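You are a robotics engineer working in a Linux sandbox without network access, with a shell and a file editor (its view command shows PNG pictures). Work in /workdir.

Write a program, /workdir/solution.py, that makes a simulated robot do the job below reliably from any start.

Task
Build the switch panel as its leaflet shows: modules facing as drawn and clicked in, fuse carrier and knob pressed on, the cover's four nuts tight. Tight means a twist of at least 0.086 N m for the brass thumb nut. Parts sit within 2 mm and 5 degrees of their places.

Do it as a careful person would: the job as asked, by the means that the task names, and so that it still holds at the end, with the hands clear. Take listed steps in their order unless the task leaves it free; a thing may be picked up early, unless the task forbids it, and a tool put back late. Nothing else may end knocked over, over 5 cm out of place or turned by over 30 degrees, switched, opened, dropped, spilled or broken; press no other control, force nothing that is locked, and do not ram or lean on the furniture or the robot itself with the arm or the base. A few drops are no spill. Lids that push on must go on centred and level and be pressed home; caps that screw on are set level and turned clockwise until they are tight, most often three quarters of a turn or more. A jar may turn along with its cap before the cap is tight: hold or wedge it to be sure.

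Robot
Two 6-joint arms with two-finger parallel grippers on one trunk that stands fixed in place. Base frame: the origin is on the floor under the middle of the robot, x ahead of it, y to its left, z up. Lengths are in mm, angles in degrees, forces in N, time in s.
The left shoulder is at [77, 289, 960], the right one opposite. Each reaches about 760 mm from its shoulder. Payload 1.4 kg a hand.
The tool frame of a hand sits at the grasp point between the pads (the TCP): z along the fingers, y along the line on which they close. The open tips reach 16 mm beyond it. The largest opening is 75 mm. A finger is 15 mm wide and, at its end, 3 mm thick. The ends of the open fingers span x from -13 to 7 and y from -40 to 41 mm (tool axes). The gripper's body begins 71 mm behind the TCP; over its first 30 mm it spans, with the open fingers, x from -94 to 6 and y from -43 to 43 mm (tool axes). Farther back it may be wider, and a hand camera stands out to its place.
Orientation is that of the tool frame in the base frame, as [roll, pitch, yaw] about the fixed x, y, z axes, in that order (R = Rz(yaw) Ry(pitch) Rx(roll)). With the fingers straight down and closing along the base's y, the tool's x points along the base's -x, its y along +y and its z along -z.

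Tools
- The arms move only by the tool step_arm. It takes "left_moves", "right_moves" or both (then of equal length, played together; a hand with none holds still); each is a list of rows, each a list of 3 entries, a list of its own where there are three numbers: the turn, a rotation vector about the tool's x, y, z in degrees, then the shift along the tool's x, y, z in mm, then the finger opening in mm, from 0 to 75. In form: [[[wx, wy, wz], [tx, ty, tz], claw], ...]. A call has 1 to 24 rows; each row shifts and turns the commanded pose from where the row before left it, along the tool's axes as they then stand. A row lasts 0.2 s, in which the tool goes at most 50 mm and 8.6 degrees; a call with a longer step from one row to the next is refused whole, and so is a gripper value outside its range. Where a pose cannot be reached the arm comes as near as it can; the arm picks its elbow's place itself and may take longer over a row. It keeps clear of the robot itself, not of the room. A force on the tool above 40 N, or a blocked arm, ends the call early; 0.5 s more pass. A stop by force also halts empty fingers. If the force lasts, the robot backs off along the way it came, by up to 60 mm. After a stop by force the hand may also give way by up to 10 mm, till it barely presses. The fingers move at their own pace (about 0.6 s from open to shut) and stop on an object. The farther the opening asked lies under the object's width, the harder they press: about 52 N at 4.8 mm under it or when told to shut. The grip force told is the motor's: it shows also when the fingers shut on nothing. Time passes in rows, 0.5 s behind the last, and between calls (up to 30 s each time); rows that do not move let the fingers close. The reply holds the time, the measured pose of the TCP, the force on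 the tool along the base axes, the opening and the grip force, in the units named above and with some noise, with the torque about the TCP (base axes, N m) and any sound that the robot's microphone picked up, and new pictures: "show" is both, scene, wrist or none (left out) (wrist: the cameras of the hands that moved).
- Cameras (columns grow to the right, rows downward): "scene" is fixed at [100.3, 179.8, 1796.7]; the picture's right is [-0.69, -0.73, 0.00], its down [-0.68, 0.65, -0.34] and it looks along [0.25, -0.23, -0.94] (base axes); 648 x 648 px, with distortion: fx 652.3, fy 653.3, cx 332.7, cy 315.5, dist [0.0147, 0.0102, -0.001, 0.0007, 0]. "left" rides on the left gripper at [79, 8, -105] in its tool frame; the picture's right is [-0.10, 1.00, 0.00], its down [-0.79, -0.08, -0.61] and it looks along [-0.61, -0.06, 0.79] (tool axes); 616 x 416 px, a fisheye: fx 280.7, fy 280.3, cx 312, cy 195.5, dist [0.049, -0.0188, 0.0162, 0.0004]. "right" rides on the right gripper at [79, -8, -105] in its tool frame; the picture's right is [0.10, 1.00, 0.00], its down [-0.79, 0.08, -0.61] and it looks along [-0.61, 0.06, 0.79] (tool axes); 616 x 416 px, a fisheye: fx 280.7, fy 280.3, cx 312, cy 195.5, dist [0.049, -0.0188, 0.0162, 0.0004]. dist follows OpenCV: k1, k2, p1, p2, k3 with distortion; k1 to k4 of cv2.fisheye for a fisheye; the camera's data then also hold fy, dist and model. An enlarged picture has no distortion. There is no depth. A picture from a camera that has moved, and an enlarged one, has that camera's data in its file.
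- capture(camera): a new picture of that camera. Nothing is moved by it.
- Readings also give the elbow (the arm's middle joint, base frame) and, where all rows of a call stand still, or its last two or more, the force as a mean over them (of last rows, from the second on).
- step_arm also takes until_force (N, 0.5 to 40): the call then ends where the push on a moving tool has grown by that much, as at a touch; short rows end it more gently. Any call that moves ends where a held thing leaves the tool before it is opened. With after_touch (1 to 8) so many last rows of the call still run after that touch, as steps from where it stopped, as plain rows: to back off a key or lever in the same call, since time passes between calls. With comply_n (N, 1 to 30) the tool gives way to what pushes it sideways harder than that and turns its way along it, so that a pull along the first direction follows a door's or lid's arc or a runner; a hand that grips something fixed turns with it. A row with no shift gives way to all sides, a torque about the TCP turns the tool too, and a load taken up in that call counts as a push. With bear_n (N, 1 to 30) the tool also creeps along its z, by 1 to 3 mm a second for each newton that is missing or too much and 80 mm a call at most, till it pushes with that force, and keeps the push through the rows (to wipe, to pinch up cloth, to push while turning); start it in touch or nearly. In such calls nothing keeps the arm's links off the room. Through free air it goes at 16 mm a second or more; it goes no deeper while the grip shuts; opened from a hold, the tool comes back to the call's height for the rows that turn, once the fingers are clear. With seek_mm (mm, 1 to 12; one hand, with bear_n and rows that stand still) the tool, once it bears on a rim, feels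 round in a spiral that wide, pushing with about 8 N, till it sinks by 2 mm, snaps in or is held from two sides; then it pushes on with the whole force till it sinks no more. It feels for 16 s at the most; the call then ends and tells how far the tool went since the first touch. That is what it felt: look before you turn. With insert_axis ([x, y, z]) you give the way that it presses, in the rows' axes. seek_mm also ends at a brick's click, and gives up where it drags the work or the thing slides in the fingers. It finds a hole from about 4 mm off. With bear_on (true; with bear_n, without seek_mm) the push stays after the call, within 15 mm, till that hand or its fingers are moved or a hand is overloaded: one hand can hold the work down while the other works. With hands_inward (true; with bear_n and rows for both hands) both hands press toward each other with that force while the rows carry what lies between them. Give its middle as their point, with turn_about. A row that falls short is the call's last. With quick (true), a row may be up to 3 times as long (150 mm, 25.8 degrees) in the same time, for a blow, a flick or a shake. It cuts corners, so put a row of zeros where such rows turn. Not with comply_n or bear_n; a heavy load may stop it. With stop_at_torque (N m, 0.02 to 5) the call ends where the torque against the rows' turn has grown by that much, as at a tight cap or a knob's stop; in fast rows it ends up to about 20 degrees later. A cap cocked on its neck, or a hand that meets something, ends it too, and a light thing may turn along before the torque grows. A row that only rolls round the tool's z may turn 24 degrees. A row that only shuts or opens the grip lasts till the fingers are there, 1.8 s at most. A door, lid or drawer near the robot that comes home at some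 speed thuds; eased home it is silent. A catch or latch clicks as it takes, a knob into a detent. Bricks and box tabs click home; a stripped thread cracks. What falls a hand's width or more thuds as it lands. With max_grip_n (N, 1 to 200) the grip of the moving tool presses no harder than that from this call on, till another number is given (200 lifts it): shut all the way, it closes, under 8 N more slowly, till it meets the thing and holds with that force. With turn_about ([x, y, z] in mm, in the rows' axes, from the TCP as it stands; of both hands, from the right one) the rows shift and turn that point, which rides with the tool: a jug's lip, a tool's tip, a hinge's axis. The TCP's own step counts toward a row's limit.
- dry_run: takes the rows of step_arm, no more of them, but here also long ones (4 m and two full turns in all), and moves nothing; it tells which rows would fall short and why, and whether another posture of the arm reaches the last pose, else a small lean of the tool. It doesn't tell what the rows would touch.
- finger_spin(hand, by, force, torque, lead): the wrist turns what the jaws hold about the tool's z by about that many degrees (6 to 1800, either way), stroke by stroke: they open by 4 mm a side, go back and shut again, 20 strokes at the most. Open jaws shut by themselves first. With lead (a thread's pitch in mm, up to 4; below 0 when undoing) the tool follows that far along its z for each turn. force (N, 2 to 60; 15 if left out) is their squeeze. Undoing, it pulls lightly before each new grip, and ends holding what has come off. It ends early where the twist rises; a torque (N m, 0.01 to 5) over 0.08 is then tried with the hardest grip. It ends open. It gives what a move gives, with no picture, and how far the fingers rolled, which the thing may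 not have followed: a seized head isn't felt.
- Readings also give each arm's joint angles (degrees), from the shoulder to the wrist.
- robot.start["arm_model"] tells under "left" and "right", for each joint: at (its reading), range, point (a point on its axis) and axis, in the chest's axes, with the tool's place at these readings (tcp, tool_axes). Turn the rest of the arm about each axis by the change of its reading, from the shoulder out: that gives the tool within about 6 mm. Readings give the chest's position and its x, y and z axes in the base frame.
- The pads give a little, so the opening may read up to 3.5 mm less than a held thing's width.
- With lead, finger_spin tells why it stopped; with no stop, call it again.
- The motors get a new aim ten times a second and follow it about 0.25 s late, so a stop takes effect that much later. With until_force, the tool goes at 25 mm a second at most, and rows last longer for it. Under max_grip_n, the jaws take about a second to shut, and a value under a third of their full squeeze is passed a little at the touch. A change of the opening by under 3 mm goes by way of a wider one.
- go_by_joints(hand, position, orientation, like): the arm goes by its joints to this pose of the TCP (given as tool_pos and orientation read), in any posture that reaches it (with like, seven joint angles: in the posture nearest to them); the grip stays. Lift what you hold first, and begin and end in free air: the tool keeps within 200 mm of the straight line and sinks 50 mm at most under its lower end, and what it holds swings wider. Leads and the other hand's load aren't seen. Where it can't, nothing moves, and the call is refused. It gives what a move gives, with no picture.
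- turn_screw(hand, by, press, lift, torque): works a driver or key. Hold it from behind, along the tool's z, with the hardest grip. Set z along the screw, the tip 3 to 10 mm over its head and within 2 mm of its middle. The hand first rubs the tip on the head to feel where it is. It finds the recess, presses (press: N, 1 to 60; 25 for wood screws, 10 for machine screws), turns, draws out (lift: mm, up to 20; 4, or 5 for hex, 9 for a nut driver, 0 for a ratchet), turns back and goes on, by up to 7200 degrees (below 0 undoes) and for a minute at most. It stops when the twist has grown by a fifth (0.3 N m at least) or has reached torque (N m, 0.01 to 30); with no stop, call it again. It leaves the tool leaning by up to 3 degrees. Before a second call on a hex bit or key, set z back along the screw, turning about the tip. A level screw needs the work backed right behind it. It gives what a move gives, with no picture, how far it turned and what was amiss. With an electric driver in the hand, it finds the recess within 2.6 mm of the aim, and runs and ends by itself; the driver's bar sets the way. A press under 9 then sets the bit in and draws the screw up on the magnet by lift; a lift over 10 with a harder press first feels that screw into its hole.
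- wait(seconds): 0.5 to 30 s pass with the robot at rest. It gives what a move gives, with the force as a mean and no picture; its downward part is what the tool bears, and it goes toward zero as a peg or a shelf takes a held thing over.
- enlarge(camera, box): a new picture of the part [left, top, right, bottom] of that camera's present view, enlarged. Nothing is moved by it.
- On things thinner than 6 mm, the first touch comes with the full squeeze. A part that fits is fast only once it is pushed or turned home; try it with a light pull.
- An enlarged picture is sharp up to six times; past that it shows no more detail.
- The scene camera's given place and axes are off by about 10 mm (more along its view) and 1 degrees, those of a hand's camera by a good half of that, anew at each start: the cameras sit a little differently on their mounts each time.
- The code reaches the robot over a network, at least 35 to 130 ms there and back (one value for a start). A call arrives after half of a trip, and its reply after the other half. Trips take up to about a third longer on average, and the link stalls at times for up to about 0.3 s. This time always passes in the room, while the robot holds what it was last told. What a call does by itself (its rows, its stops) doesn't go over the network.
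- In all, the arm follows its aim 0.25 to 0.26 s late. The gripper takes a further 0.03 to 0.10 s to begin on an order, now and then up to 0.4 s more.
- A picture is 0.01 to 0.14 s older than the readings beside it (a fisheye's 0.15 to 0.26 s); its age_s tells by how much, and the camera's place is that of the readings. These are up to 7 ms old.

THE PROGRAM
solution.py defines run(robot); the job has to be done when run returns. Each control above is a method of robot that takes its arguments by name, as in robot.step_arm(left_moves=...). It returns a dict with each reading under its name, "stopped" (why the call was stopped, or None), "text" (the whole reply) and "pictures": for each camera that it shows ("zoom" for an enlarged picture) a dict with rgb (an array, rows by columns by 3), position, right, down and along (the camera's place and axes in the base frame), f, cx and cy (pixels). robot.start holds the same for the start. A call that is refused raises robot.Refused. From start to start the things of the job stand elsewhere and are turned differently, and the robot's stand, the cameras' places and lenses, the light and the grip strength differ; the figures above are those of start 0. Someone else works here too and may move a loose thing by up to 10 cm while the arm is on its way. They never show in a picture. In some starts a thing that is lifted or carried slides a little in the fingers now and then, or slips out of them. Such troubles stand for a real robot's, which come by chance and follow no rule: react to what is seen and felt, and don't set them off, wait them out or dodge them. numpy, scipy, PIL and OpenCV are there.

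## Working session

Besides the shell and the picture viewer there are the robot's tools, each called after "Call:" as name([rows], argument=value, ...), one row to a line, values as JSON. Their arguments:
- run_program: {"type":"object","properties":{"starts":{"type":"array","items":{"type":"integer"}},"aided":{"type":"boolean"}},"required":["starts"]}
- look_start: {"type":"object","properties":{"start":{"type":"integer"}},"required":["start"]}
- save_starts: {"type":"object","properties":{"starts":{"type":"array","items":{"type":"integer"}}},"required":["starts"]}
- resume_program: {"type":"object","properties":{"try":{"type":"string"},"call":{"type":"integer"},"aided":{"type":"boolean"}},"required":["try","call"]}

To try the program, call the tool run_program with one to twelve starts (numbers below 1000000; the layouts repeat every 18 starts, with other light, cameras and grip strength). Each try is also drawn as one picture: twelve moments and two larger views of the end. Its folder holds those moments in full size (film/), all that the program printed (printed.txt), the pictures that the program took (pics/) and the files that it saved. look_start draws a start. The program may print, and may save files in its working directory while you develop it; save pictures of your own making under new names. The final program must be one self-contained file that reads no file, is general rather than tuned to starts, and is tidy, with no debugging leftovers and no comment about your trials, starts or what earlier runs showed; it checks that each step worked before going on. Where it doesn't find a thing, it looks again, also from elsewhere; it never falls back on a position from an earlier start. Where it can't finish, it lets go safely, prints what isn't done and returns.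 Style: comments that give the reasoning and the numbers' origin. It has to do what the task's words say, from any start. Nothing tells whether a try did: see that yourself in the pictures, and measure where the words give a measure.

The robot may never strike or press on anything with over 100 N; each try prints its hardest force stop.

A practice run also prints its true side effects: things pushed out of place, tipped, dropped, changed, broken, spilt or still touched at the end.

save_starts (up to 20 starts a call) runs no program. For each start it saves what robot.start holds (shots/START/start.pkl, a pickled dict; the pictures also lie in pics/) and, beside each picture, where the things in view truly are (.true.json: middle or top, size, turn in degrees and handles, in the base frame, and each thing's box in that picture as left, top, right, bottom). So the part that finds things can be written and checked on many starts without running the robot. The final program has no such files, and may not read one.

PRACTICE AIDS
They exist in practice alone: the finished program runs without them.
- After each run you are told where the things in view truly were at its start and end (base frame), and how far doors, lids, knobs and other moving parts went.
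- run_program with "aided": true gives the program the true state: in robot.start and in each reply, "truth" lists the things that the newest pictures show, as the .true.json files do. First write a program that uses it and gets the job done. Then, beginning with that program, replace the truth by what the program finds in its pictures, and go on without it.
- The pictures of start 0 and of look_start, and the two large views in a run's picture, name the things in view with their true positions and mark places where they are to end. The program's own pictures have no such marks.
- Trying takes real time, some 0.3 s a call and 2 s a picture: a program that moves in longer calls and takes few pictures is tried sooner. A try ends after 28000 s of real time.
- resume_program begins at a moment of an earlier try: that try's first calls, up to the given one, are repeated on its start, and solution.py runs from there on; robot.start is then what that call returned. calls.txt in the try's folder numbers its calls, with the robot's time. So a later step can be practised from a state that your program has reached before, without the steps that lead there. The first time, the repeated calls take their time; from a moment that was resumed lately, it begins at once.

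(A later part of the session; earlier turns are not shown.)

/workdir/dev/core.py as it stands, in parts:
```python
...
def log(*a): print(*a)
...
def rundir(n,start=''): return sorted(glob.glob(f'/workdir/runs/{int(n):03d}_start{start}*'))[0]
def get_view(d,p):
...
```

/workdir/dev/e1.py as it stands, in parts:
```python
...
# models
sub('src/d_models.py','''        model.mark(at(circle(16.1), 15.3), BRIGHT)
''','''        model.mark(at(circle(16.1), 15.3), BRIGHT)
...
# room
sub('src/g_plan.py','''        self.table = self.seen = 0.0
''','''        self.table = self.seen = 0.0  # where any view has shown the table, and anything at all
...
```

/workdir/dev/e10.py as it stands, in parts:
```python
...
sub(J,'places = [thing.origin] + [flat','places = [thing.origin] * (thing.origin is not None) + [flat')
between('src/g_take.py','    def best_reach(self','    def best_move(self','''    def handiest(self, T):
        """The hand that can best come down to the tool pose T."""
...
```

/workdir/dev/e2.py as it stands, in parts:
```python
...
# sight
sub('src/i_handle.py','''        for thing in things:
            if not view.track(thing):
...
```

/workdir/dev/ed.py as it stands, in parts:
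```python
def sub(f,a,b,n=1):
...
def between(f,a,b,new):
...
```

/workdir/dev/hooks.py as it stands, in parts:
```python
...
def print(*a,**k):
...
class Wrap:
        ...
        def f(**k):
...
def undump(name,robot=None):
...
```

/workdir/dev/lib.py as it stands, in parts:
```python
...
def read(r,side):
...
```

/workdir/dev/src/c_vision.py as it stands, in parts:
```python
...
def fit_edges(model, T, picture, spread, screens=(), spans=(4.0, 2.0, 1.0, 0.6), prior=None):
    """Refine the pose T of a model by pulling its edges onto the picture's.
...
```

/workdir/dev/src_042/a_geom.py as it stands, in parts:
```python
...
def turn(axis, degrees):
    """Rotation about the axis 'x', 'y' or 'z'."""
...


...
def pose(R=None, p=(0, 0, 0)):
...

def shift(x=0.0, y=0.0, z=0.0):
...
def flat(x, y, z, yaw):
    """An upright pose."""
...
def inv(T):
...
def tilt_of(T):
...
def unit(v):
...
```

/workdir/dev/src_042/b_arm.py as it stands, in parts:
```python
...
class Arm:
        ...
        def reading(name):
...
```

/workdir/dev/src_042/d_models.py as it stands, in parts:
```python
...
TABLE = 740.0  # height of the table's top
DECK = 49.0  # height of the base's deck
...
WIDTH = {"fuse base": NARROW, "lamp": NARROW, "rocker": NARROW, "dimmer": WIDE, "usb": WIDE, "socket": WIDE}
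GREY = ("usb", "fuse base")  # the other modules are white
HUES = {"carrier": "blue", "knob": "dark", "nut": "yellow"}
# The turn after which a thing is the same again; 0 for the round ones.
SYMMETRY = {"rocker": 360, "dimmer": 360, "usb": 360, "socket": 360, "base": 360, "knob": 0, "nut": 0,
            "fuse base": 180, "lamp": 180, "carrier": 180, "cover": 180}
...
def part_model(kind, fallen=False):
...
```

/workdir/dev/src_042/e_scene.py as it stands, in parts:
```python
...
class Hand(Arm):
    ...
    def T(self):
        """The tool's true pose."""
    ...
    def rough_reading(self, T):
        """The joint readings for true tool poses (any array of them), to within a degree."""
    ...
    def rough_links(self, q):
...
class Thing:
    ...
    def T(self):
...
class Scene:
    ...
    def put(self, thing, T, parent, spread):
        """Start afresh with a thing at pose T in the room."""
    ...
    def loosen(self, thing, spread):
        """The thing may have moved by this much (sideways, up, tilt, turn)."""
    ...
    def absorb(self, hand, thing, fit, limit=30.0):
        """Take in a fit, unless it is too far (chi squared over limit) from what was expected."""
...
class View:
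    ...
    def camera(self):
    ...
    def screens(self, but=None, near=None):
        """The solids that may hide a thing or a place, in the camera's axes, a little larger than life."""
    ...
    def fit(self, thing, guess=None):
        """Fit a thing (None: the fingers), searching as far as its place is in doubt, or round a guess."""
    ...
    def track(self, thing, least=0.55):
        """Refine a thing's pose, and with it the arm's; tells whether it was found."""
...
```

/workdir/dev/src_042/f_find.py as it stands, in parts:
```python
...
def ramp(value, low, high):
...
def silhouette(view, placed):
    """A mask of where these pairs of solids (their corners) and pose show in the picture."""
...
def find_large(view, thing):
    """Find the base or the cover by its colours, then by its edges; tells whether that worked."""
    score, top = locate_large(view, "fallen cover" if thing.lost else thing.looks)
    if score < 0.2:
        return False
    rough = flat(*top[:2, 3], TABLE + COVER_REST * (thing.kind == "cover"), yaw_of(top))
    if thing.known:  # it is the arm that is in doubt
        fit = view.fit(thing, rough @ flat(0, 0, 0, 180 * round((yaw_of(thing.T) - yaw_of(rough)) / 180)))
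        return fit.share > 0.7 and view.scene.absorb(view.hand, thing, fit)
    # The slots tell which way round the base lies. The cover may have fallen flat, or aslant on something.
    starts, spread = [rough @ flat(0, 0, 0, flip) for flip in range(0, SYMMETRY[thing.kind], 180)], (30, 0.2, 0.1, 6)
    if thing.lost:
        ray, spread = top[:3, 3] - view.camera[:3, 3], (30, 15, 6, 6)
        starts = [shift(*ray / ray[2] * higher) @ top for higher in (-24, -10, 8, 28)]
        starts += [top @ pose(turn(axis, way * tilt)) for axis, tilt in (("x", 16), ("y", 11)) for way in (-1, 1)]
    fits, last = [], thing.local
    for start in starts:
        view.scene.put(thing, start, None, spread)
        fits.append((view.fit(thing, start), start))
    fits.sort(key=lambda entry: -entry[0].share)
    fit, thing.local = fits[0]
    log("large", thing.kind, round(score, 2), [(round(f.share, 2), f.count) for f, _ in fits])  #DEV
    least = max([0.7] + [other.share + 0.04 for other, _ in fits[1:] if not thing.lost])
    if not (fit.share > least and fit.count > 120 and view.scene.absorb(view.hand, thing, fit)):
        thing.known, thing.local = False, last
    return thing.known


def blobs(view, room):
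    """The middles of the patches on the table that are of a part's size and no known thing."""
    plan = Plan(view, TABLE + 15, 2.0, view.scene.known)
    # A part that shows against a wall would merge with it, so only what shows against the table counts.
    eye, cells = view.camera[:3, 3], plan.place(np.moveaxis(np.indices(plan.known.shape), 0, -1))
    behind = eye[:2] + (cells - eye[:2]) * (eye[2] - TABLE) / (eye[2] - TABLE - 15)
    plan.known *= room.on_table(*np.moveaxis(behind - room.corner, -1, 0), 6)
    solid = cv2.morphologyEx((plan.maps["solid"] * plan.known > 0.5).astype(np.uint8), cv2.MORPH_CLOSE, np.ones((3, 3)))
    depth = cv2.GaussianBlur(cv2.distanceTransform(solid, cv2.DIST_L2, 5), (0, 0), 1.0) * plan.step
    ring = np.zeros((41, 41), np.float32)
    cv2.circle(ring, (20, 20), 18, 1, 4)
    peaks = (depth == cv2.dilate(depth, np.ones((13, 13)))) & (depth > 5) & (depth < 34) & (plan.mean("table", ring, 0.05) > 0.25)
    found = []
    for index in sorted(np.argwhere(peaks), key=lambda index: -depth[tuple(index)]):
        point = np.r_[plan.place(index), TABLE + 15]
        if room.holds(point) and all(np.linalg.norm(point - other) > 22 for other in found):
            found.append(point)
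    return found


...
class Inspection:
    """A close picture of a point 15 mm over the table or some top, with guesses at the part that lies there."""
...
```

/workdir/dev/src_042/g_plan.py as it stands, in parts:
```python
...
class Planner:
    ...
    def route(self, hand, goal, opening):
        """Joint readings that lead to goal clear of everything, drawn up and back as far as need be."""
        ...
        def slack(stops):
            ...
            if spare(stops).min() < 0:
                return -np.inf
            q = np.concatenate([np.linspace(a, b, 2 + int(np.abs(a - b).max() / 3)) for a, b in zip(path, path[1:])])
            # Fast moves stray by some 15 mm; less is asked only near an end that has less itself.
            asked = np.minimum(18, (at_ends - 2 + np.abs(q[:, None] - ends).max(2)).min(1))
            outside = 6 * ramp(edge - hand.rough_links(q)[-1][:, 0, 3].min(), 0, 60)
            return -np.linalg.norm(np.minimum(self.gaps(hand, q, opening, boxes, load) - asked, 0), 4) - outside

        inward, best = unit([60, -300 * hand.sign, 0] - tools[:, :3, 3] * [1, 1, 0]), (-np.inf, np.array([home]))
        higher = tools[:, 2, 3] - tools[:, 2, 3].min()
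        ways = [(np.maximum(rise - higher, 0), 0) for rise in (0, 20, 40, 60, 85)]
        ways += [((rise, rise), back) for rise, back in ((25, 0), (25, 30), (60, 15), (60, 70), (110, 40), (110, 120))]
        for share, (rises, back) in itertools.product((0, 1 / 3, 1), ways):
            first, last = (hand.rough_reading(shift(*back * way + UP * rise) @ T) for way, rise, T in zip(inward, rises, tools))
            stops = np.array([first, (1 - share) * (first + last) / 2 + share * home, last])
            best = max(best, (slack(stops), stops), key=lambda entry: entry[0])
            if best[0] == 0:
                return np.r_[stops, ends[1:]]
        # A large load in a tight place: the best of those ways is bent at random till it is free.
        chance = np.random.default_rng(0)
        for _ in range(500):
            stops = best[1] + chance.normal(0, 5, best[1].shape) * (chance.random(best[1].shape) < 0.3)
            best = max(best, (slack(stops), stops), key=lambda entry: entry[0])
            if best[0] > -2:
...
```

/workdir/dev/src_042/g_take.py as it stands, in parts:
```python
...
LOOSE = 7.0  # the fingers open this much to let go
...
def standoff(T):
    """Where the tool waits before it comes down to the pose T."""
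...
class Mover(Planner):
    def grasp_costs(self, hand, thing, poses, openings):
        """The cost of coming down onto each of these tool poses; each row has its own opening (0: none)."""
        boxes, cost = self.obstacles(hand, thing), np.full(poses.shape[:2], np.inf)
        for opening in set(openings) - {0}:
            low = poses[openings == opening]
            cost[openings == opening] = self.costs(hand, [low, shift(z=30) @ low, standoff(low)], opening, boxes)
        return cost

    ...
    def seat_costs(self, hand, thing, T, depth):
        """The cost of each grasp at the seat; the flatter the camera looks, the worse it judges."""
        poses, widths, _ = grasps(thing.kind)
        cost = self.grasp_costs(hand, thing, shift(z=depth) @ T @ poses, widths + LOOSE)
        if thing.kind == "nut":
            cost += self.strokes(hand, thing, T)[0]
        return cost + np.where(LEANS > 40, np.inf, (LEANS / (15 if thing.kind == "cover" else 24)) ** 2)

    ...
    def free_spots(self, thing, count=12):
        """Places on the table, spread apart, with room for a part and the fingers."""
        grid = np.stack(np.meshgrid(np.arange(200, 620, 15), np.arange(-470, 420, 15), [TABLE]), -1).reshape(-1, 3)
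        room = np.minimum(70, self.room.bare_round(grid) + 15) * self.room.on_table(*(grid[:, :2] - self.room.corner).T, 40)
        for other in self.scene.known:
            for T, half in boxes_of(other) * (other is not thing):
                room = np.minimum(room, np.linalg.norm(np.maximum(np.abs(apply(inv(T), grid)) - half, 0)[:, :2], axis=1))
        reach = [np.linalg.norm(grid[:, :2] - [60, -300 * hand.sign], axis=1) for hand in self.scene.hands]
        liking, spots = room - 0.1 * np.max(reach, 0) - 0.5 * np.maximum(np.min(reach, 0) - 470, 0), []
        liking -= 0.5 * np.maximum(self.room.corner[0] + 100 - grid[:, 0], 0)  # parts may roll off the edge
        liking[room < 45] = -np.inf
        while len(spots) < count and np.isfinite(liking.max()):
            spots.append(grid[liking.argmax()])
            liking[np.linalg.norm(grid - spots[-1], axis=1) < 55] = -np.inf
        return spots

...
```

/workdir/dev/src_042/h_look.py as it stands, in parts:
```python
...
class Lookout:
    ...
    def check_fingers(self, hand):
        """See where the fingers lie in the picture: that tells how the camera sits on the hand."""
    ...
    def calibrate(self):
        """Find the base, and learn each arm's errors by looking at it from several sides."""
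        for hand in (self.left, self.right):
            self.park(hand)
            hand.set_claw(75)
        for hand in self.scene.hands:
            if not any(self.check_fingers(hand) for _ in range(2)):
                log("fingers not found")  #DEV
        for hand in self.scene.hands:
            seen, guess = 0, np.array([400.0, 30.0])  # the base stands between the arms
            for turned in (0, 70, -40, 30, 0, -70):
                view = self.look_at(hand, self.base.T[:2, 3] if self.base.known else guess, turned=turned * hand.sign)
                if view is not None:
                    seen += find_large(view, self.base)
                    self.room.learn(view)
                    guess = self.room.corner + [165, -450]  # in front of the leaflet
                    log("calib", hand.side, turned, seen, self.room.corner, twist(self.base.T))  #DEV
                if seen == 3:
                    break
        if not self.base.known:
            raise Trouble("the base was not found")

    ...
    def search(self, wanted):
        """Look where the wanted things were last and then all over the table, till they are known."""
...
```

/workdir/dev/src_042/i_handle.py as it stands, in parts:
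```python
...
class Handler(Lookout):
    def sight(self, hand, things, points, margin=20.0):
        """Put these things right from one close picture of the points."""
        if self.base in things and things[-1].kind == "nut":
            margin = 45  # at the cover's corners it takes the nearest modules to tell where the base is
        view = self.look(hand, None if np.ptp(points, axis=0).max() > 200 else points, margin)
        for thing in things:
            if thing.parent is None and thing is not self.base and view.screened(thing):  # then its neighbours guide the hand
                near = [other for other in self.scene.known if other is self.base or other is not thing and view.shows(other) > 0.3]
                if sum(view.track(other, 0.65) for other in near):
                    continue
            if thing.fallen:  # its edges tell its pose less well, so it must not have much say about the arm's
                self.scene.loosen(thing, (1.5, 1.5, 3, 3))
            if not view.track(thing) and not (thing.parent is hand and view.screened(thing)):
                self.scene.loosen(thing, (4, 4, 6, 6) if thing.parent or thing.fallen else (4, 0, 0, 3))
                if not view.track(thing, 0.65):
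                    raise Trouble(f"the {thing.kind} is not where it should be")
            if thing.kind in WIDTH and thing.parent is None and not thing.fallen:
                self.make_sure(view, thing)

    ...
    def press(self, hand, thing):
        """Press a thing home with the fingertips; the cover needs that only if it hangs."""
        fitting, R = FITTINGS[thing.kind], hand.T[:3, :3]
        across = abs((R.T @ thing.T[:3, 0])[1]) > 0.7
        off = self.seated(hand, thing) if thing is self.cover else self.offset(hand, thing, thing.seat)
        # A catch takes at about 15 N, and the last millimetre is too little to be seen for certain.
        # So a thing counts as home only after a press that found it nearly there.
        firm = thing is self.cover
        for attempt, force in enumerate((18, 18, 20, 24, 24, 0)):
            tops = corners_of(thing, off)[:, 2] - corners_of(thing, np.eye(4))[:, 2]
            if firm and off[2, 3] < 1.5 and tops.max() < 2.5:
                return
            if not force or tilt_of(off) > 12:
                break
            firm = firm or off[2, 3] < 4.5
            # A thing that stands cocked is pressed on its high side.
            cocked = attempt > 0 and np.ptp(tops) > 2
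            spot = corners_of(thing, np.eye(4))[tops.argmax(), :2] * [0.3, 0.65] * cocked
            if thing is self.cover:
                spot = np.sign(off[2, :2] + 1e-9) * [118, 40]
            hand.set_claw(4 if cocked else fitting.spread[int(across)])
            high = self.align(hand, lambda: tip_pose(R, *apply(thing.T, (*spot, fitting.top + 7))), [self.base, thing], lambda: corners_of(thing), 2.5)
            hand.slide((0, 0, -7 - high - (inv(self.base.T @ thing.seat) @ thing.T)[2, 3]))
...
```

View /workdir/dev/v/a.png

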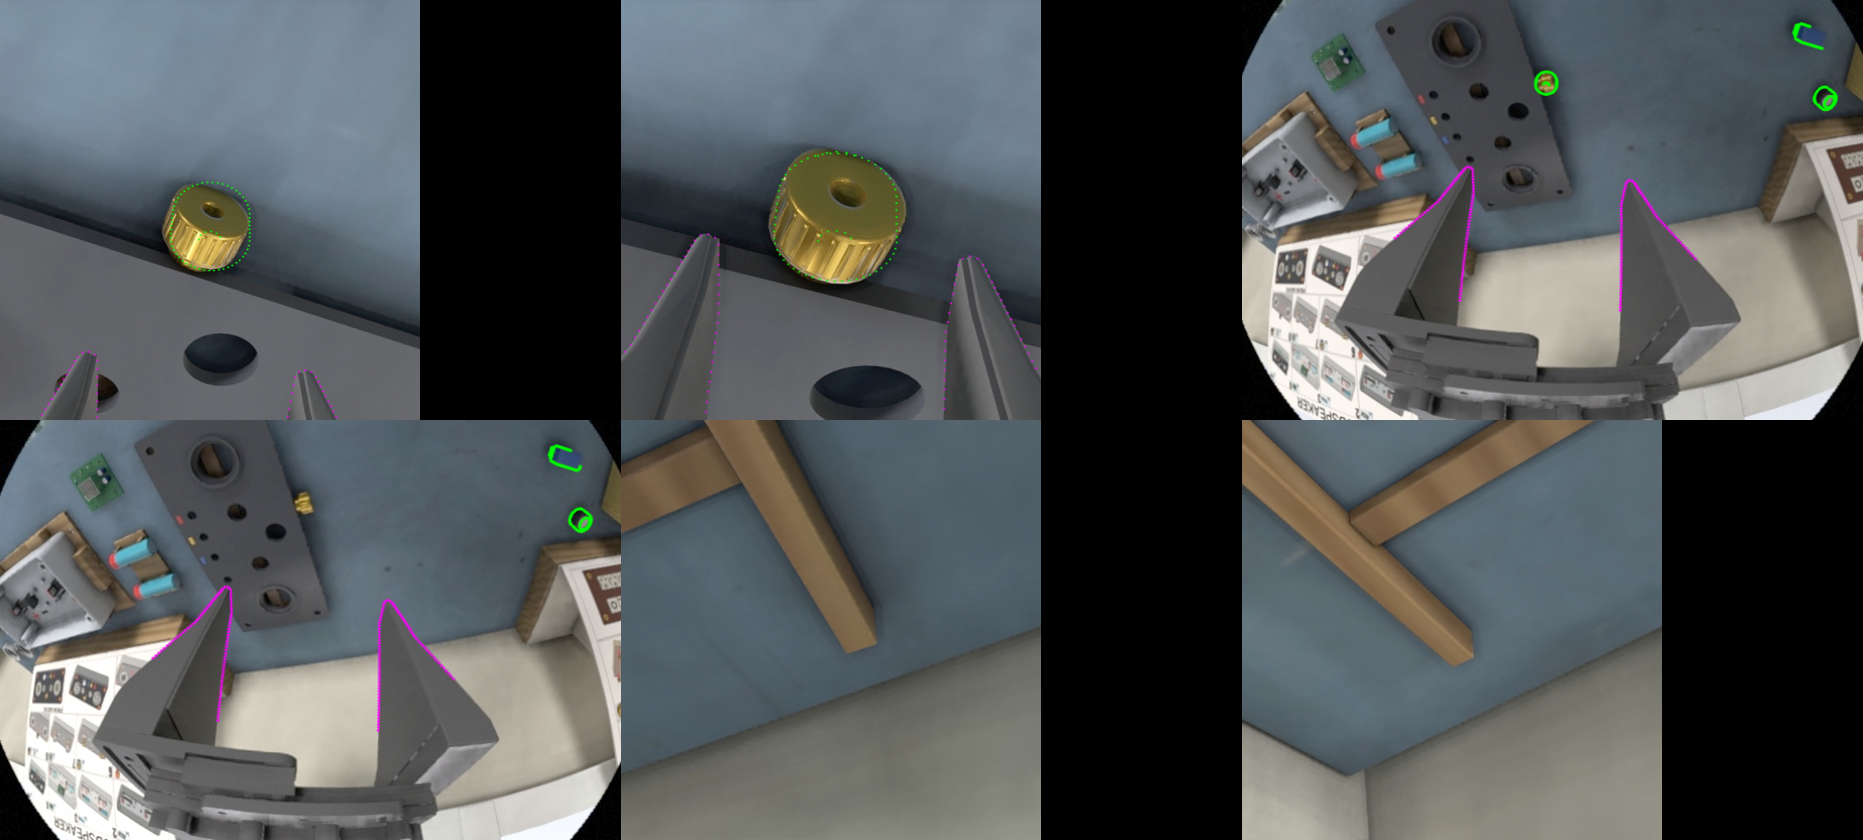

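```bash
cd /workdir/dev; sed -n 110,212p src/h_look.py; sed -n 147,266p src/f_find.py; ./rg 042_120 144 152 200
```

```text
    def examine(self, hand, point, earlier=()):
        """Take a close look at a point for a missing part. Gives the inspections so far if that stays in doubt."""
        on_table = point[2] == TABLE + 15
        kinds = dict.fromkeys(thing.kind for thing in self.missing_parts() if on_table or thing.lost)
        looks = [*earlier, Inspection(self.look(hand, point, 55), point, kinds)]
        eye = looks[-1].camera[:3, 3]

        def fitted(guess):
            top = UP * part_model(guess.kind).height
            tops = [apply(self.base.T @ seat, top) for kind, seat in self.scene.fixed if kind == guess.kind]
            return not guess.fallen and any(np.linalg.norm(np.cross(one - eye, unit(apply(guess.T, top) - eye))) < 8 for one in tops)

        guesses = [guess for guess in (agreed(looks) if earlier else looks[0].guesses) if not fitted(guess)]
        log("ident", len(looks), point, [(g.kind, round(float(g.score), 2), round(tilt_of(g.T))) for g in guesses[:1] + [g for g in guesses if guesses[0].rivals(g)][:1]])  #DEV
        if not guesses or guesses[0].score < (0.27 if on_table else 0.33):
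            return []
        best = guesses[0]
        lead = best.score - max([0] + [other.score for other in guesses if best.rivals(other)])
        if earlier:
            sure = best.score > (0.36 if on_table else 0.45) and lead > 0.12 - 0.03 * len(looks)
        else:  # one picture does for a part that plainly stands on the table
            sure = on_table and not best.fallen and best.score > 0.5 and lead > 0.1
        return [] if sure and self.adopt(hand, best, bool(earlier)) else looks

    def adopt(self, hand, guess, confirmed):
        """Take a guess for one of the missing parts, if a second picture has confirmed it or the latest bears it out."""
        thing = max((thing for thing in self.missing_parts() if thing.kind == guess.kind), key=lambda thing: thing.lost)
        thing.fallen, thing.model, last = guess.fallen, part_model(guess.kind, guess.fallen), thing.local
        over = corners_of(thing, guess.T)[:, 2].min() - TABLE
        if confirmed and over > 7:
            self.scene.put(thing, guess.T, None, (4, 3, 5, 6))
        elif guess.fallen:
            self.scene.put(thing, shift(z=-over) @ guess.T, None, (6, 1.5, 5, 6))
        else:
            self.scene.put(thing, flat(*guess.T[:2, 3], TABLE, yaw_of(guess.T)), None, (12, 0.1, 0.1, 10))
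        if not self.scene.absorb(hand, thing, guess.fit) and not confirmed:
            thing.known, thing.local = False, last
        return thing.known

    def unexplained(self, point):
        return any(self.missing_parts()) and all(np.linalg.norm((thing.T[:3, 3] - point)[:2]) > 22
                                                 for thing in self.scene.known if thing.kind not in DRAWINGS)

    def take_stock(self, view, near, tops):
        """Identify what a whole view shows clearly near a place, and at the points in tops; gives the other patches."""
        def distance(point):
            return np.linalg.norm(point[:2] - near[:2])

        patches, doubts = sorted(blobs(view, self.room), key=distance), []
        for point in patches + tops:
            if self.unexplained(point) and distance(point) < 190 and view.clear_at(point):
                doubts += [self.examine(view.hand, point)]
        for looks in sorted(filter(None, doubts), key=lambda looks: -looks[0].guesses[0].score):
            point = np.r_[apply(looks[0].guesses[0].T, UP * 12)[:2], looks[0].point[2]]
            while 0 < len(looks) < 3 and self.unexplained(point):
                other = self.look_at(view.hand, point, unlike=[look.camera for look in looks])
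                if other is None:
                    break
                self.bearings(other)
                looks = self.examine(view.hand, point, looks)
        return [point for point in patches if self.unexplained(point)]

    def search(self, wanted):
        """Look where the wanted things were last and then all over the table, till they are known."""
        def distance(place):
            return min((np.linalg.norm(place[:2] - other) for other in last), default=np.inf)

        last = [thing.T[:2, 3] for thing in wanted if thing.lost]
        sweep = [(self.room.corner + offset, []) for offset in
                 ((200, -130), (170, -290), (60, -470), (110, -650), (110, -830), (320, -830), (320, -700), (330, -130))]
        # A part that has fallen on the base or the cover makes no patch; it is sought there point by point.
        for thing, height in ((self.base, DECK + 5), (self.cover, COVER_THICKNESS)):
            if thing in self.scene.known and any(one.lost and one is not self.cover for one in wanted):
                sweep += [(apply(thing.T, (x, 0, 0))[:2], [apply(thing.T, (x + dx, y, height + 15)) for dx in (-22, 22) for y in (-62, -21, 21, 62)])
                          for x in (-88, 0, 88)]
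        # Nor does one that stands in the gap behind the base.
        behind = 103 * np.sign(self.base.T[0, 1])
        sweep += [(apply(self.base.T, (x, behind, 0))[:2], [np.r_[apply(self.base.T, (x + dx, behind, 0))[:2], TABLE + 15] for dx in (-22, 22)])
                  for x in (0, -88, 88)]
        sweep.sort(key=lambda entry: distance(entry[0]) + 100 * bool(entry[1]))
        for turned, self.room.right_end in ((0, -530), (50, -600), (-50, -650)):
            places, visited = [(place, side, []) for side in (turned, turned - 50) for place in last], []
            places += [(place, turned, tops) for place, tops in sweep]
            while places and not all(thing.known for thing in wanted):
                place, side, tops = places.pop(0)
                view = self.look_at(self.nearer(place)[0], place, turned=side)
                if view is None:
                    continue
                visited.append(place)
                self.bearings(view)
                if not self.cover.known:
                    find_large(view, self.cover)
                for point in self.take_stock(view, place, tops):
                    # What lies near the place where a thing was lost is looked at first.
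                    first = distance(point) < 200
                    planned = visited + [entry[0] for entry in places if not first]
                    if self.room.holds(point, 15) and all(np.linalg.norm(point[:2] - other) > 45 for other in planned):
                        places.insert(0 if first else len(places), (point[:2], turned, []))
                        visited.append(point[:2])
        missing = [thing.kind for thing in wanted if not thing.known]
        if missing:
            raise NotFound("not found: " + ", ".join(missing))
class Guess:
    """What a patch in a picture may be: a part of some kind at the pose T in the room."""
    score: float
    kind: str
    fit: Fit
    T: np.ndarray

    @property
    def fallen(self):
        return tilt_of(self.T) > 12

    def rivals(self, other):
        """Whether the difference matters. How a part lies matters little, for it is looked at anew once righted."""
        if self.kind != other.kind or self.fallen != other.fallen:
            return self.kind != other.kind or tilt_of(inv(self.T) @ other.T) > 30
        return not self.fallen and abs(wrap(yaw_of(self.T) - yaw_of(other.T), SYMMETRY[self.kind] or 1)) > 30


def attitudes(kind, upset):
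    """The ways in which a part may rest: upright and, after an upset, leaning, on a side or on its top."""
    spins = (0, 90) if SYMMETRY[kind] and WIDTH.get(kind) != WIDE else (0,)
    others = [turn("y", tilt) @ turn("z", spin) for tilt in (45, 85, 150) for spin in spins] + [turn("y", 180)]
    return [np.eye(3)] + others * upset


class Inspection:
    """A close picture of a point 15 mm over the table or some top, with guesses at the part that lies there."""

    def __init__(self, view, point, kinds):
        self.point, self.picture, self.camera, self.screens = point, view.picture, view.camera, view.screens(near=point)
        self.maps, self.light = colours(self.picture.smooth, view.hand.grey), self.picture.smooth.mean(2)
        self.maps["dark"] = ramp(self.light / view.hand.grey.mean(), 2.4, 1.6) * (1 - self.maps["warm"])
        self.clear = 1 - taken(view, view.scene.known)
        # The table's own colour at this place; dark or blue parts are told from it by brightness and hue.
        table = self.maps["table"]
        self.usual = np.median(self.picture.smooth[table >= min(0.9, table.max())], axis=0) + 4
        ratio = (self.picture.smooth + 4) / self.usual
        self.bare = table * ramp(ratio.mean(2), 0.5, 0.75) * ramp(ratio[..., 2] / ratio[..., 0], 1.3, 1.15)
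        guesses = [guess for kind in kinds for R in attitudes(kind, kind in view.scene.upset) for guess in self.try_out(kind, R)]
        self.guesses = sorted(guesses, key=lambda guess: -guess.score)

    def try_out(self, kind, R):
        """The best places and turns for a kind of part that rests with the axes R."""
        stands, ray = tilt_of(R) == 0, self.point - self.camera[:3, 3]
        model = part_model(kind, not stands)
        rest = shift(z=self.point[2] - 15 - TABLE) @ resting(model, R)
        x, y, _ = self.point + ray * (apply(rest, UP * model.height / 2)[2] - self.point[2]) / ray[2]
        # The outline is sought first; the marks then tell which of its equal turns is right.
        period = 90 if WIDTH.get(kind) == WIDE else min(180, SYMMETRY[kind])
        sectors = np.arange(0, 360, 10).reshape(4, -1) if tilt_of(R) % 180 else [range(0, max(period, 1), 10)]
        starts = [T for yaws in sectors for _, T in scan(model, [inv(self.camera) @ flat(x, y, 0, yaw) @ rest for yaw in yaws],
                                                         self.picture, self.camera[:2, :3], 22, self.screens, 1)]
        if not stands:
            return [self.rate(kind, model, T, (6, 6, 6, 12, 12, 12)) for T in starts]
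        return [self.rate(kind, model, T, (6, 6, 6, 2, 2, 8)) for start in starts for yaw in range(0, SYMMETRY[kind] or 1, period or 1)
                for _, T in scan(model, [start @ flat(0, 0, 0, yaw)], self.picture, self.camera[:2, :3], 10, self.screens, 1)]

    def check(self, guess):
        """Hold a guess from another picture against this one."""
        model, T = part_model(guess.kind, guess.fallen), inv(self.camera) @ guess.T
        for _, T in scan(model, [T], self.picture, np.linalg.svd(T[None, :3, 3])[2][1:], 14, self.screens, 1):
            break
        return self.rate(guess.kind, model, T, (5, 5, 5, 6, 6, 6))

    def rate(self, kind, model, T, spread):
        """Fit a part from the pose T on, and judge it by its edges and colours."""
        fit = fit_edges(model, T, self.picture, spread, self.screens, (3.5, 2, 1.2, 0.8, 0.6))
        T = self.camera @ fit.T
        inner = silhouette(self, [(model.corners, T)])
        # The marks of a fallen part are seen edge on, if at all. A part leans only where something props it.
        score = fit.share * fit.details ** (0.5 if tilt_of(T) < 12 else 0.2) * (0.85 if 15 < tilt_of(T) < 65 else 1)

        def share(values, mask=inner):
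            return (values * mask).sum() / (mask.sum() + 1)

        if kind in HUES:
            score *= ramp(share(self.maps[HUES[kind]]), 0.04, 0.2)
        else:  # a flange on a dark body, and no brass or brown in either
            flange, body, marks = (silhouette(self, [(solids, T)]) > 0 for solids in (model.corners[:1], model.corners[1:2], model.corners[2:]))
            flange, body = (flange & ~marks, body & ~flange) if inv(fit.T)[2, 3] > BODY else (flange & ~body, body)
            score *= ramp(share(self.maps["warm"], flange | body), 0.35, 0.1)
            if kind not in GREY and min(flange.sum(), body.sum()) > 0.12 * inner.sum():
                score *= ramp(np.percentile(self.light[flange], 30) / (np.percentile(self.light[body], 70) + 1), 1.0, 1.7)
        if self.point[2] == TABLE + 15:  # it covers the table, which shows round it; a white module that stands looks white
            rim = int(2.5 * self.picture.f[0] / np.linalg.norm(fit.T[:3, 3])) | 1
            outer = (cv2.dilate(inner, np.ones((3 * rim, 3 * rim))) - cv2.dilate(inner, np.ones((rim, rim)))) * self.clear
            score *= share((1 - self.bare) * self.clear) * ramp(share(self.maps["table"], outer), 0.2, 0.6)
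            white = share(self.light > 1.5 * self.usual.mean())
            if tilt_of(T) < 30 and kind in WIDTH and kind != "fuse base":
                score *= ramp(white, 0.35, 0.15) if kind == "usb" else ramp(white, 0.05, 0.2)
        return Guess(score, kind, fit, T)


def look_alike(view, thing):
    """The kind and the turn that a close picture bears out, if these are not what a module is taken for."""
    T, screens, width = view.scene.expect(view.hand, thing)[0], view.screens(thing), WIDTH[thing.kind]
    marks = {(kind, yaw): fit_edges(part_model(kind), T @ flat(0, 0, 0, yaw), view.picture, np.ones(6), screens, (1.5, 0.9, 0.6)).details
             for kind in WIDTH if WIDTH[kind] == width for yaw in range(0, SYMMETRY[kind], 90 if width == WIDE else 180)}
    best = max(marks, key=marks.get)
    # Of the right marks nearly all are found, of wrong ones up to two thirds.
    return best if marks[best] > max(0.8, marks[thing.kind, 0] + 0.25) else None


def agreed(inspections):
    """The guesses that hold in all these pictures, each put where its lines of sight meet; the best first."""
    guesses, eyes = [], np.array([one.camera[:3, 3] for one in inspections])
    for source, guess in [(source, guess) for source in inspections for guess in source.guesses[:5]]:
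        checks = [guess if one is source else one.check(guess) for one in inspections]
        scores, middle = np.array([check.score for check in checks]) + 1e-6, UP * part_model(guess.kind).height / 2
        spots = np.array([apply(check.T, middle) for check in checks])
        # A picture tells a place some seven times better across its line of sight than along it.
        weights = np.array([np.eye(3) - 0.98 * np.outer(ray, ray) for ray in unit(spots - eyes)])
        place = np.linalg.solve(weights.sum(0), np.einsum("kij,kj->i", weights, spots))
        miss = np.sqrt(np.einsum("ki,kij,kj->k", spots - place, weights, spots - place)).max()
        turned = Rotation.from_matrix([check.T[:3, :3] for check in checks])
        R = turned.mean(scores)
        apart = np.degrees((R.inv() * turned).magnitude()).max()
        score = np.exp(np.log(scores).mean()) * ramp(miss, 7, 3) * ramp(apart, 18, 6)
        guesses.append(Guess(score, guess.kind, checks[-1].fit, pose(R.as_matrix(), place - R.apply(middle))))
    return sorted(guesses, key=lambda guess: -guess.score)
c511 p147 align [-2. -3.83 2.05] [-0.33 0.43 -0.11] short [-2.31 0.26 1.28]
c514 p148 align [0.15 0.45 2.68] [0.39 -0.01 0.2 ] short [1.31 0.5 2.31]
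c516 p148 shut 17.6 54.9 [0.62 0.75 1.68]
c519 p149 held [0.46 -0.95 -1.69 -0.28 0.15 0.26]
c532 p152 GAP True
c532 p152 PLAN fuse base right 3.3 lean 35 35 [371. -429.] 
```

```bash
cd /workdir/dev; sed -n 5,68p src/f_find.py; ./rg 042_120 596 790 150 "ident [23]" | head -30; cat > /tmp/a.py <<'E'
exec(open('core.py').read())
def test(d,p,pt):
    v=get_view(d,p);v.scene.upset={'nut'};I=Inspection(v,np.array(pt,float),['nut']);g=I.guesses[0];m=part_model('nut',g.fallen)
    inner=silhouette(I,[(m.corners,g.T)]);rim=int(2.5*I.picture.f[0]/np.linalg.norm(g.fit.T[:3,3]))|1
    outer=(cv2.dilate(inner,np.ones((3*rim,3*rim)))-cv2.dilate(inner,np.ones((rim,rim))))
    c=np.median(I.picture.smooth[inner>0],axis=0)/v.hand.grey
    print(d[-6:],p,round(g.score,2),round(tilt_of(g.T)),'share',round(g.fit.share,2),'yellow in',round((I.maps['yellow']*inner).sum()/inner.sum(),2),'out',round((I.maps['yellow']*outer*I.clear).sum()/outer.sum(),2),'warm out',round((I.maps['warm']*outer*I.clear).sum()/outer.sum(),2),c/c[0])
import re
for d in (rundir(42,120),rundir(42,80),rundir(42,72),rundir(42,87)):
    n=0
    for l in open(d+'/log.txt'):
        m=re.search(r"p(\d+)\] ident 1 \[(.*?)\] \[\('nut', ([\d.]+)",l)
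        if m and float(m[3])>.38 and m[2].split()[2]=='755.' and n<11: n+=1;test(d,int(m[1]),m[2].split())
v=get_view(rundir(42,120),152);print([(t.kind,t.T[:2,3].round()) for t in v.scene.known if t.kind=='nut'])
E
python3 /tmp/a.py
```

```text
def ramp(value, low, high):
    return np.clip((value - low) / (high - low), 0, 1)


def colours(rgb, grey):
    """How much each pixel looks like each kind of surface (0 to 1).

    Against the gripper's grey, log(red / blue) is about -0.37 on the table, under -0.9 on the fuse
    carrier, 0 on white, grey and black, and over 0.5 on brown, red, yellow and brass.
    """
    red, green, blue = np.moveaxis(np.log((rgb + 4.0) / grey), -1, 0)
    warm, reddish = red - blue, red - green
    table = ramp(warm, -0.12, -0.24) * ramp(warm, -0.85, -0.65) * ramp(blue - green, 0.0, 0.06)
    yellow = ramp(green - blue, 0.2, 0.4) * ramp(reddish - 0.6 * warm, 0.0, -0.1) * ramp(warm, 0.2, 0.4)
    brown = ramp(reddish, 0.12, 0.25) * (1 - yellow)
    return {"table": table, "solid": 1 - table, "neutral": ramp(np.abs(warm), 0.25, 0.13), "blue": ramp(warm, -0.65, -0.85),
            "yellow": yellow, "brown": brown, "not brown": 1 - brown, "warm": ramp(warm, 0.2, 0.4)}


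class Plan:
    """A view redrawn as from straight above, true for things at height z."""

    LOW, HIGH = np.array([130.0, -650]), np.array([870.0, 650])  # all that the arms can reach

    def __init__(self, view, z, step, without=()):
        self.step = step
        x, y = np.meshgrid(*(np.arange(a, b, step) for a, b in zip(self.LOW, self.HIGH)), indexing="ij")
        X = apply(inv(view.camera), np.stack([x, y, np.full_like(x, z)], -1))
        uv = view.picture.project(X)
        covered = cv2.dilate(taken(view, without), np.ones((7, 7)))
        covered = cv2.remap(covered, uv.astype(np.float32), None, cv2.INTER_NEAREST)
        self.known = ((X[..., 2] > 50) & view.picture.inside(uv) & (covered == 0)).astype(np.float32)
        self.maps = {name: (value * self.known).astype(np.float32)
                     for name, value in colours(view.picture.sample(uv), view.hand.grey).items()}

    def place(self, index):
        return self.LOW + self.step * np.asarray(index)

    def mean(self, name, kernel, doubt=0.15):
        """A map's mean under a kernel, over the pixels in view; a share doubt counts as unlike."""
        kernel = kernel / kernel.sum()
        seen, total = (cv2.filter2D(self.known * m, -1, kernel, borderType=cv2.BORDER_CONSTANT) for m in (1, self.maps[name]))
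        return np.maximum(total, 0) / (doubt + (1 - doubt) * np.maximum(seen, 0))


def taken(view, things):
    """A mask of where the hand and these things show in the picture."""
    return silhouette(view, [(view.body.corners, view.hand.T)] + [(thing.model.corners, thing.T) for thing in things])


def silhouette(view, placed):
    """A mask of where these pairs of solids (their corners) and pose show in the picture."""
    mask = np.zeros(view.picture.rgb.shape[:2], np.uint8)
    for solids, T in placed:
        for corners in solids:
            X = apply(inv(view.camera) @ T, corners)
            if len(X) <= 8:  # the fisheye bends long edges
                X = (X[:, None, None] + np.linspace(0, 0.5, 4)[:, None] * (X - X[:, None])[:, :, None]).reshape(-1, 3)
            uv = view.picture.project(X[X[:, 2] > 5])
            if len(uv) > 2:
                cv2.fillConvexPoly(mask, cv2.convexHull(np.clip(uv, -4000, 4000).astype(np.int32)), 1)
    return mask


c2348 p646 ident 2 [473. 380.12 755. ] [('nut', 0.17, 82)]
c2354 p648 ident 2 [554.27 374.93 755. ] [('nut', 0.13, 85)]
c2360 p650 ident 2 [514.51 377.36 755. ] [('nut', 0.12, 84)]
c2378 p657 ident 2 [636.69 427.66 755. ] [('nut', 0.23, 109)]
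c2384 p659 ident 2 [634.03 386.9 755. ] [('nut', 0.26, 54), ('nut', 0.04, 1)]
c2398 p664 ident 2 [404.71 442.55 755. ] [('nut', 0.26, 91)]
c2404 p666 ident 2 [469.3 379.72 755. ] [('nut', 0.19, 76)]
c2420 p672 ident 2 [545.59 374.65 755. ] [('nut', 0.12, 78)]
c2426 p674 ident 2 [514.23 376.82 755. ] [('nut', 0.17, 80)]
c2432 p676 ident 2 [572.66 373.03 755. ] [('nut', 0.13, 40)]
c2450 p683 ident 2 [397.46 318.02 755. ] [('nut', 0.34, 74)]
c2456 p685 ident 3 [397.46 318.02 755. ] [('nut', 0.33, 92)]
c2462 p687 ident 2 [405.48 443.1 755. ] [('nut', 0.54, 73)]
c2498 p700 ident 2 [394.85 400.57 755. ] [('nut', 0.15, 99)]
c2504 p702 ident 2 [551.55 376.62 755. ] [('nut', 0.13, 97)]
c2510 p704 ident 2 [394.52 439.55 755. ] [('nut', 0.23, 83)]
c2516 p706 ident 2 [551.49 376.74 755. ] [('nut', 0.12, 81)]
c2522 p708 ident 2 [477.28 380.56 755. ] [('nut', 0.13, 69)]
c2528 p710 ident 2 [436.09 383.74 755. ] [('nut', 0.16, 87)]
c2548 p718 ident 2 [629.76 423.93 755. ] [('nut', 0.37, 52)]
c2575 p726 ident 2 [632.86 425.89 755. ] [('nut', 0.38, 51)]
c2608 p736 ident 2 [615.08 307.91 755. ] [('nut', 0.4, 127)]
c2637 p745 ident 2 [636.97 429.61 755. ] [('nut', 0.3, 141)]
c2643 p747 ident 3 [636.97 429.61 755. ] [('nut', 0.26, 41)]
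c2649 p749 ident 2 [583.25 375.31 755. ] [('nut', 0.13, 41)]
c2667 p756 ident 2 [632.15 426.17 755. ] [('nut', 0.2, 146)]
c2673 p758 ident 2 [621.56 385.38 755. ] [('nut', 0.36, 126)]
c2679 p760 ident 3 [621.56 385.38 755. ] [('nut', 0.35, 126)]
c2685 p762 ident 2 [629.68 387.6 755. ] [('nut', 0.37, 130), ('nut', 0.03, 1)]
c2712 p770 ident 2 [616.83 309.94 755. ] [('nut', 0.33, 129)]
art120 41 0.86 1 share 0.91 yellow in 0.89 out 0.0 warm out 0.0 [1.   0.77 0.21]
art120 45 0.78 2 share 0.85 yellow in 0.92 out 0.0 warm out 0.0 [1.   0.78 0.25]
art120 61 0.85 15 share 1.0 yellow in 0.98 out 0.0 warm out 0.0 [1.   0.78 0.21]
art120 139 0.55 2 share 0.81 yellow in 0.93 out 0.19 warm out 0.22 [1.   0.8  0.33]
art120 655 0.4 53 share 0.54 yellow in 0.93 out 0.21 warm out 0.22 [1.   0.73 0.44]
art120 662 0.56 74 share 0.6 yellow in 0.82 out 0.19 warm out 0.21 [1.   0.75 0.46]
art120 679 0.5 74 share 0.54 yellow in 0.84 out 0.16 warm out 0.17 [1.   0.76 0.47]
art120 680 0.59 74 share 0.62 yellow in 0.73 out 0.16 warm out 0.18 [1.   0.76 0.52]
art120 692 0.32 53 share 0.5 yellow in 0.93 out 0.4 warm out 0.42 [1.   0.76 0.48]
art120 716 0.4 129 share 0.47 yellow in 0.93 out 0.22 warm out 0.23 [1.   0.75 0.47]
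art120 731 0.37 48 share 0.51 yellow in 0.93 out 0.21 warm out 0.22 [1.   0.74 0.44]
tart80 13 0.82 3 share 0.88 yellow in 0.91 out 0.0 warm out 0.0 [1.   0.78 0.25]
tart80 57 0.84 1 share 0.89 yellow in 0.87 out 0.0 warm out 0.0 [1.   0.78 0.24]
tart80 58 0.86 3 share 0.91 yellow in 0.89 out 0.0 warm out 0.0 [1.   0.79 0.25]
tart80 64 0.84 1 share 0.89 yellow in 0.88 out 0.0 warm out 0.0 [1.   0.77 0.24]
tart80 296 0.89 88 share 0.92 yellow in 0.94 out 0.0 warm out 0.0 [1.   0.77 0.27]
tart80 297 0.27 55 share 0.38 yellow in 0.77 out 0.15 warm out 0.16 [1.   0.76 0.5 ]
tart72 10 0.74 1 share 0.82 yellow in 0.91 out 0.0 warm out 0.0 [1.   0.8  0.28]
tart72 13 0.52 2 share 0.79 yellow in 0.92 out 0.0 warm out 0.0 [1.   0.82 0.28]
tart72 46 0.86 3 share 0.91 yellow in 0.91 out 0.0 warm out 0.0 [1.   0.81 0.27]
tart72 76 0.82 1 share 0.88 yellow in 0.88 out 0.0 warm out 0.0 [1.   0.76 0.21]
tart87 10 0.9 1 share 0.94 yellow in 0.91 out 0.0 warm out 0.0 [1.   0.77 0.26]
tart87 51 0.84 4 share 0.89 yellow in 0.92 out 0.0 warm out 0.0 [1.   0.8  0.28]
tart87 57 0.86 3 share 0.91 yellow in 0.91 out 0.0 warm out 0.0 [1.   0.8  0.27]
tart87 58 0.82 2 share 0.88 yellow in 0.92 out 0.0 warm out 0.0 [1.   0.75 0.23]
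[('nut', array([413., 228.])), ('nut', array([338.,  80.])), ('nut', array([348., 187.])), ('nut', array([ 470., -455.]))]
```

```bash
cd /workdir/dev; cat > /tmp/e.py <<'E'
exec(open('ed.py').read())
f='src/f_find.py'
sub(f,"""    carrier, 0 on white, grey and black, and over 0.5 on brown, red, yellow and brass.
""","""    carrier, 0 on white, grey and black, over 0.5 on brown, red and yellow, 0.8 on wood and 1.3 on brass.
""")
sub(f,'''"yellow": yellow, "brown": brown,''','''"brass": yellow * ramp(warm, 0.88, 1.1), "brown": brown,''')
sub('src/d_models.py','"nut": "yellow"','"nut": "brass"')
between(f,"    # The slots tell which way round the base lies.","def blobs",'''    starts, spread = [rough @ flat(0, 0, 0, flip) for flip in range(0, SYMMETRY[thing.kind], 180)], (30, 0.2, 0.1, 6)
    if thing.lost:  # the cover may have fallen flat, or aslant on something
        ray, spread = top[:3, 3] - view.camera[:3, 3], (30, 15, 6, 6)
        starts = [shift(*ray / ray[2] * higher) @ top for higher in (-24, -10, 8, 28)]
        starts += [top @ pose(turn(axis, way * tilt)) for axis, tilt in (("x", 16), ("y", 11)) for way in (-1, 1)]
    fits, last = [], thing.local
    for start in starts:
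        view.scene.put(thing, start, None, spread)
        fits.append((view.fit(thing, start), start))
    fit, thing.local = max(fits, key=lambda entry: entry[0].share)
    log("large", thing.kind, round(score, 2), [(round(f.share, 2), f.count) for f, _ in fits])  #DEV
    plain = fit.share > 0.7 and fit.count > 120 and (thing.kind == "cover" or right_way_round(view, fit.T) > 0.03)
    if not (plain and view.scene.absorb(view.hand, thing, fit)):
        thing.known, thing.local = False, last
    return thing.known


def right_way_round(view, T):
    """How much better the base fits at pose T than after half a turn; the ribs between its slots make 0.05 to 0.1."""
    model = view.scene.base.model
    as_is, turned = (fit_edges(model, T @ flat(0, 0, 0, yaw), view.picture, (3, 3, 3, 1, 1, 1), view.screens(view.scene.base), (2, 1, 0.6))
                     for yaw in (0, 180))
    return as_is.share - turned.share


''')
f='src/h_look.py'
sub(f,"""                    seen += find_large(view, self.base)
""","""                    if find_large(view, self.base):
                        self.base.known = right_way_round(view, inv(view.camera) @ self.base.T) > -0.02
                        seen += self.base.known
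""")
sub(f,"""        for hand in self.scene.hands:
            if not any(self.check_fingers(hand) for _ in range(2)):
                log("fingers not found")  #DEV
""","""        for hand in self.scene.hands:
            if not self.check_fingers(hand):
                self.check_fingers(hand)
""")
sub(f,"""            places, visited = [(place, side, []) for side in (turned, turned - 50) for place in last], []
""","""            places = [(place, side, [np.r_[place, TABLE + 15]]) for side in (turned, turned - 50) for place in last]
            visited = []
""")
f='src/g_take.py'
sub(f,"np.arange(-470, 420, 15)","np.arange(-395, 420, 15)")
sub(f,'''"""Places on the table, spread apart, with room for a part and the fingers."""''','''"""Places on the table, spread apart and well away from other people's things, with room for a part and the fingers."""''')
sub(f,"def grasp_costs(self, hand, thing, poses, openings):","def grasp_costs(self, hand, thing, poses, openings, lift=30):")
sub(f,"[low, shift(z=30) @ low, standoff(low)]","[low, shift(z=lift) @ low, standoff(low)]")
sub(f,"shift(z=depth) @ T @ poses, widths + LOOSE)","shift(z=depth) @ T @ poses, widths + LOOSE, 45 if thing.kind in WIDTH else 33)")
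f='src/i_handle.py'
sub(f,"""        view.track(thing)
        # A picture""","""        if thing is self.cover:
            view.track(thing)
        # A picture""")
sub(f,"self.scene.loosen(thing, (4, 4, 6, 6) if thing.parent or thing.fallen else (4, 0, 0, 3))",
 "self.scene.loosen(thing, (4, 4, 3, 3) if thing.parent is hand else (4, 4, 6, 6) if thing.parent or thing.fallen else (4, 0, 0, 3))")
f='src/g_plan.py'
between(f,"        for share, (rises, back) in itertools.product((0, 1 / 3, 1), ways):","            best = max(best, (slack(stops), stops)","""        # Rather than go higher, the middle of the way is drawn back toward the shoulder.
        for share, (rises, back), bow in itertools.product((0, 1 / 3, 1), ways, (0, 40, 80)):
            first, last = (hand.rough_reading(inward(shift(z=rise) @ T, back)) for rise, T in zip(rises, tools))
            middle = hand.rough_reading(inward(hand.rough_links((first + last) / 2)[-1], bow))
            stops = np.array([first, (1 - share) * middle + share * home, last])
""")
sub(f,"""        inward, best = unit([60, -300 * hand.sign, 0] - tools[:, :3, 3] * [1, 1, 0]), (-np.inf, np.array([home]))
        higher = tools[:, 2, 3] - tools[:, 2, 3].min()
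""","""        def inward(T, distance):
            return shift(*distance * unit([60, -300 * hand.sign] - T[:2, 3])) @ T

        best, higher = (-np.inf, np.array([home])), tools[:, 2, 3] - tools[:, 2, 3].min()
""")
E
python3 /tmp/e.py; grep -n '"yellow"' src/*.py; python3 /tmp/a.py 2>&1 | head -0; sed -i "s/I.maps\['yellow'\]/I.maps['brass']/g" /tmp/a.py; python3 /tmp/a.py | cut -c1-60 | head -19
cat > /tmp/b.py <<'E'
exec(open('core.py').read())
import re
for d in sorted(glob.glob('/workdir/runs/042_*')+glob.glob('/workdir/runs/037_*')):
    L=open(d+'/log.txt').read();m=re.search(r'c(\d+) p\d+\] PLAN cover.*?p(\d+)\] held',L,re.S)
    if not m: continue
    job=undump(d+f'/job_{m[1]}.pkl');v=get_view(d,int(m[2]));sc=v.scene;pl=Mover(sc,job.room);h=v.hand;c=sc.cover
    for turn_ in (0,180):
        T=shift(z=37)@sc.base.T@shift(z=DECK)@flat(0,0,0,turn_)@inv(c.local)
        try: q=h.reading(T)
        except Trouble as e: continue
        if abs(q-get_view(d,int(m[2])+1).hand.q).max()>15 and 'start80' not in d: continue
        t0=time.time();path=np.r_[[h.q],pl.route(h,q,0)];t0=time.time()-t0
        P=np.array([(h.rough_links(a+s*(b-a))[-1]@c.local)[:3,3] for a,b in zip(path,path[1:]) for s in (0,.33,.67)])
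        print(d[-11:],'base',sc.base.T[:2,3].round(),'from edge',round(P[:,0].min()-job.room.corner[0]),'top',round(P[:,2].max()-TABLE),round(t0,1))
E
python3 /tmp/b.py; grep -h "OUT OF STEP" ../runs/042*/log.txt | cut -c1-100
```

```text
art120 41 0.86 1 share 0.91 yellow in 0.76 out 0.0 warm out 
art120 45 0.78 2 share 0.85 yellow in 0.7 out 0.0 warm out 0
art120 61 0.85 15 share 1.0 yellow in 0.85 out 0.0 warm out 
art120 139 0.55 2 share 0.81 yellow in 0.76 out 0.0 warm out
art120 655 0.0 1 share 0.23 yellow in 0.0 out 0.0 warm out 0
art120 662 0.0 0 share 0.14 yellow in 0.0 out 0.0 warm out 0
art120 679 0.0 0 share 0.15 yellow in 0.0 out 0.0 warm out 0
art120 680 0.0 0 share 0.14 yellow in 0.0 out 0.0 warm out 0
art120 692 0.0 1 share 0.11 yellow in 0.0 out 0.0 warm out 0
art120 716 0.0 0 share 0.21 yellow in 0.0 out 0.0 warm out 0
art120 731 0.0 1 share 0.18 yellow in 0.0 out 0.0 warm out 0
tart80 13 0.82 3 share 0.88 yellow in 0.77 out 0.0 warm out 
tart80 57 0.84 1 share 0.89 yellow in 0.72 out 0.0 warm out 
tart80 58 0.86 3 share 0.91 yellow in 0.76 out 0.0 warm out 
tart80 64 0.84 1 share 0.89 yellow in 0.74 out 0.0 warm out 
tart80 296 0.89 88 share 0.92 yellow in 0.68 out 0.0 warm ou
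tart80 297 0.0 0 share 0.18 yellow in 0.0 out 0.0 warm out 0
tart72 10 0.74 1 share 0.82 yellow in 0.72 out 0.0 warm out 
tart72 13 0.52 2 share 0.79 yellow in 0.7 out 0.0 warm out 0
[2746 c2191 p594] OUT OF STEP [ 0.21 -2.46 -0.96  3.09  0.27 -0.05] time: 2987.4
[1636 c1129 p245] OUT OF STEP [ 3.39 -2.    0.01  2.33  0.91  6.8 ] time: 1671.4
[1234 c912 p231] OUT OF STEP [-0.46 -3.24 -1.13  2.52  3.49  4.19] time: 1275.7
[1237 c915 p231] OUT OF STEP [ 0.68  4.79  1.64 -4.65 -1.   -4.8 ] time: 1281.2
[2081 c1557 p383] OUT OF STEP [-1.47 -5.34  4.07 -7.3  -2.8  -0.46] time: 2261.1
[ 903 c689 p165] OUT OF STEP [ 0.23 -1.67  8.03 -5.28  0.21  0.33] time: 961.1
[ 525 c414 p106] OUT OF STEP [ 0.06  1.43 -2.99  3.18  0.08 -0.09] time: 519.7
[1650 c1211 p263] OUT OF STEP [ 1.83 -3.07  2.07  0.16 -0.33  5.01] time: 1702.5Traceback (most recent call last):
  File "/tmp/b.py", line 6, in <module>
    job=undump(d+f'/job_{m[1]}.pkl');v=get_view(d,int(m[2]));sc=v.scene;pl=Mover(sc,job.room);h=v.hand;c=sc.cover
  File "/workdir/dev/hooks.py", line 39, in undump
    return U(open(name,'rb')).load()
             ~~~~^^^^^^^^^^^
FileNotFoundError: [Errno 2] No such file or directory: '/workdir/runs/037_start60/job_779.pkl'
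```

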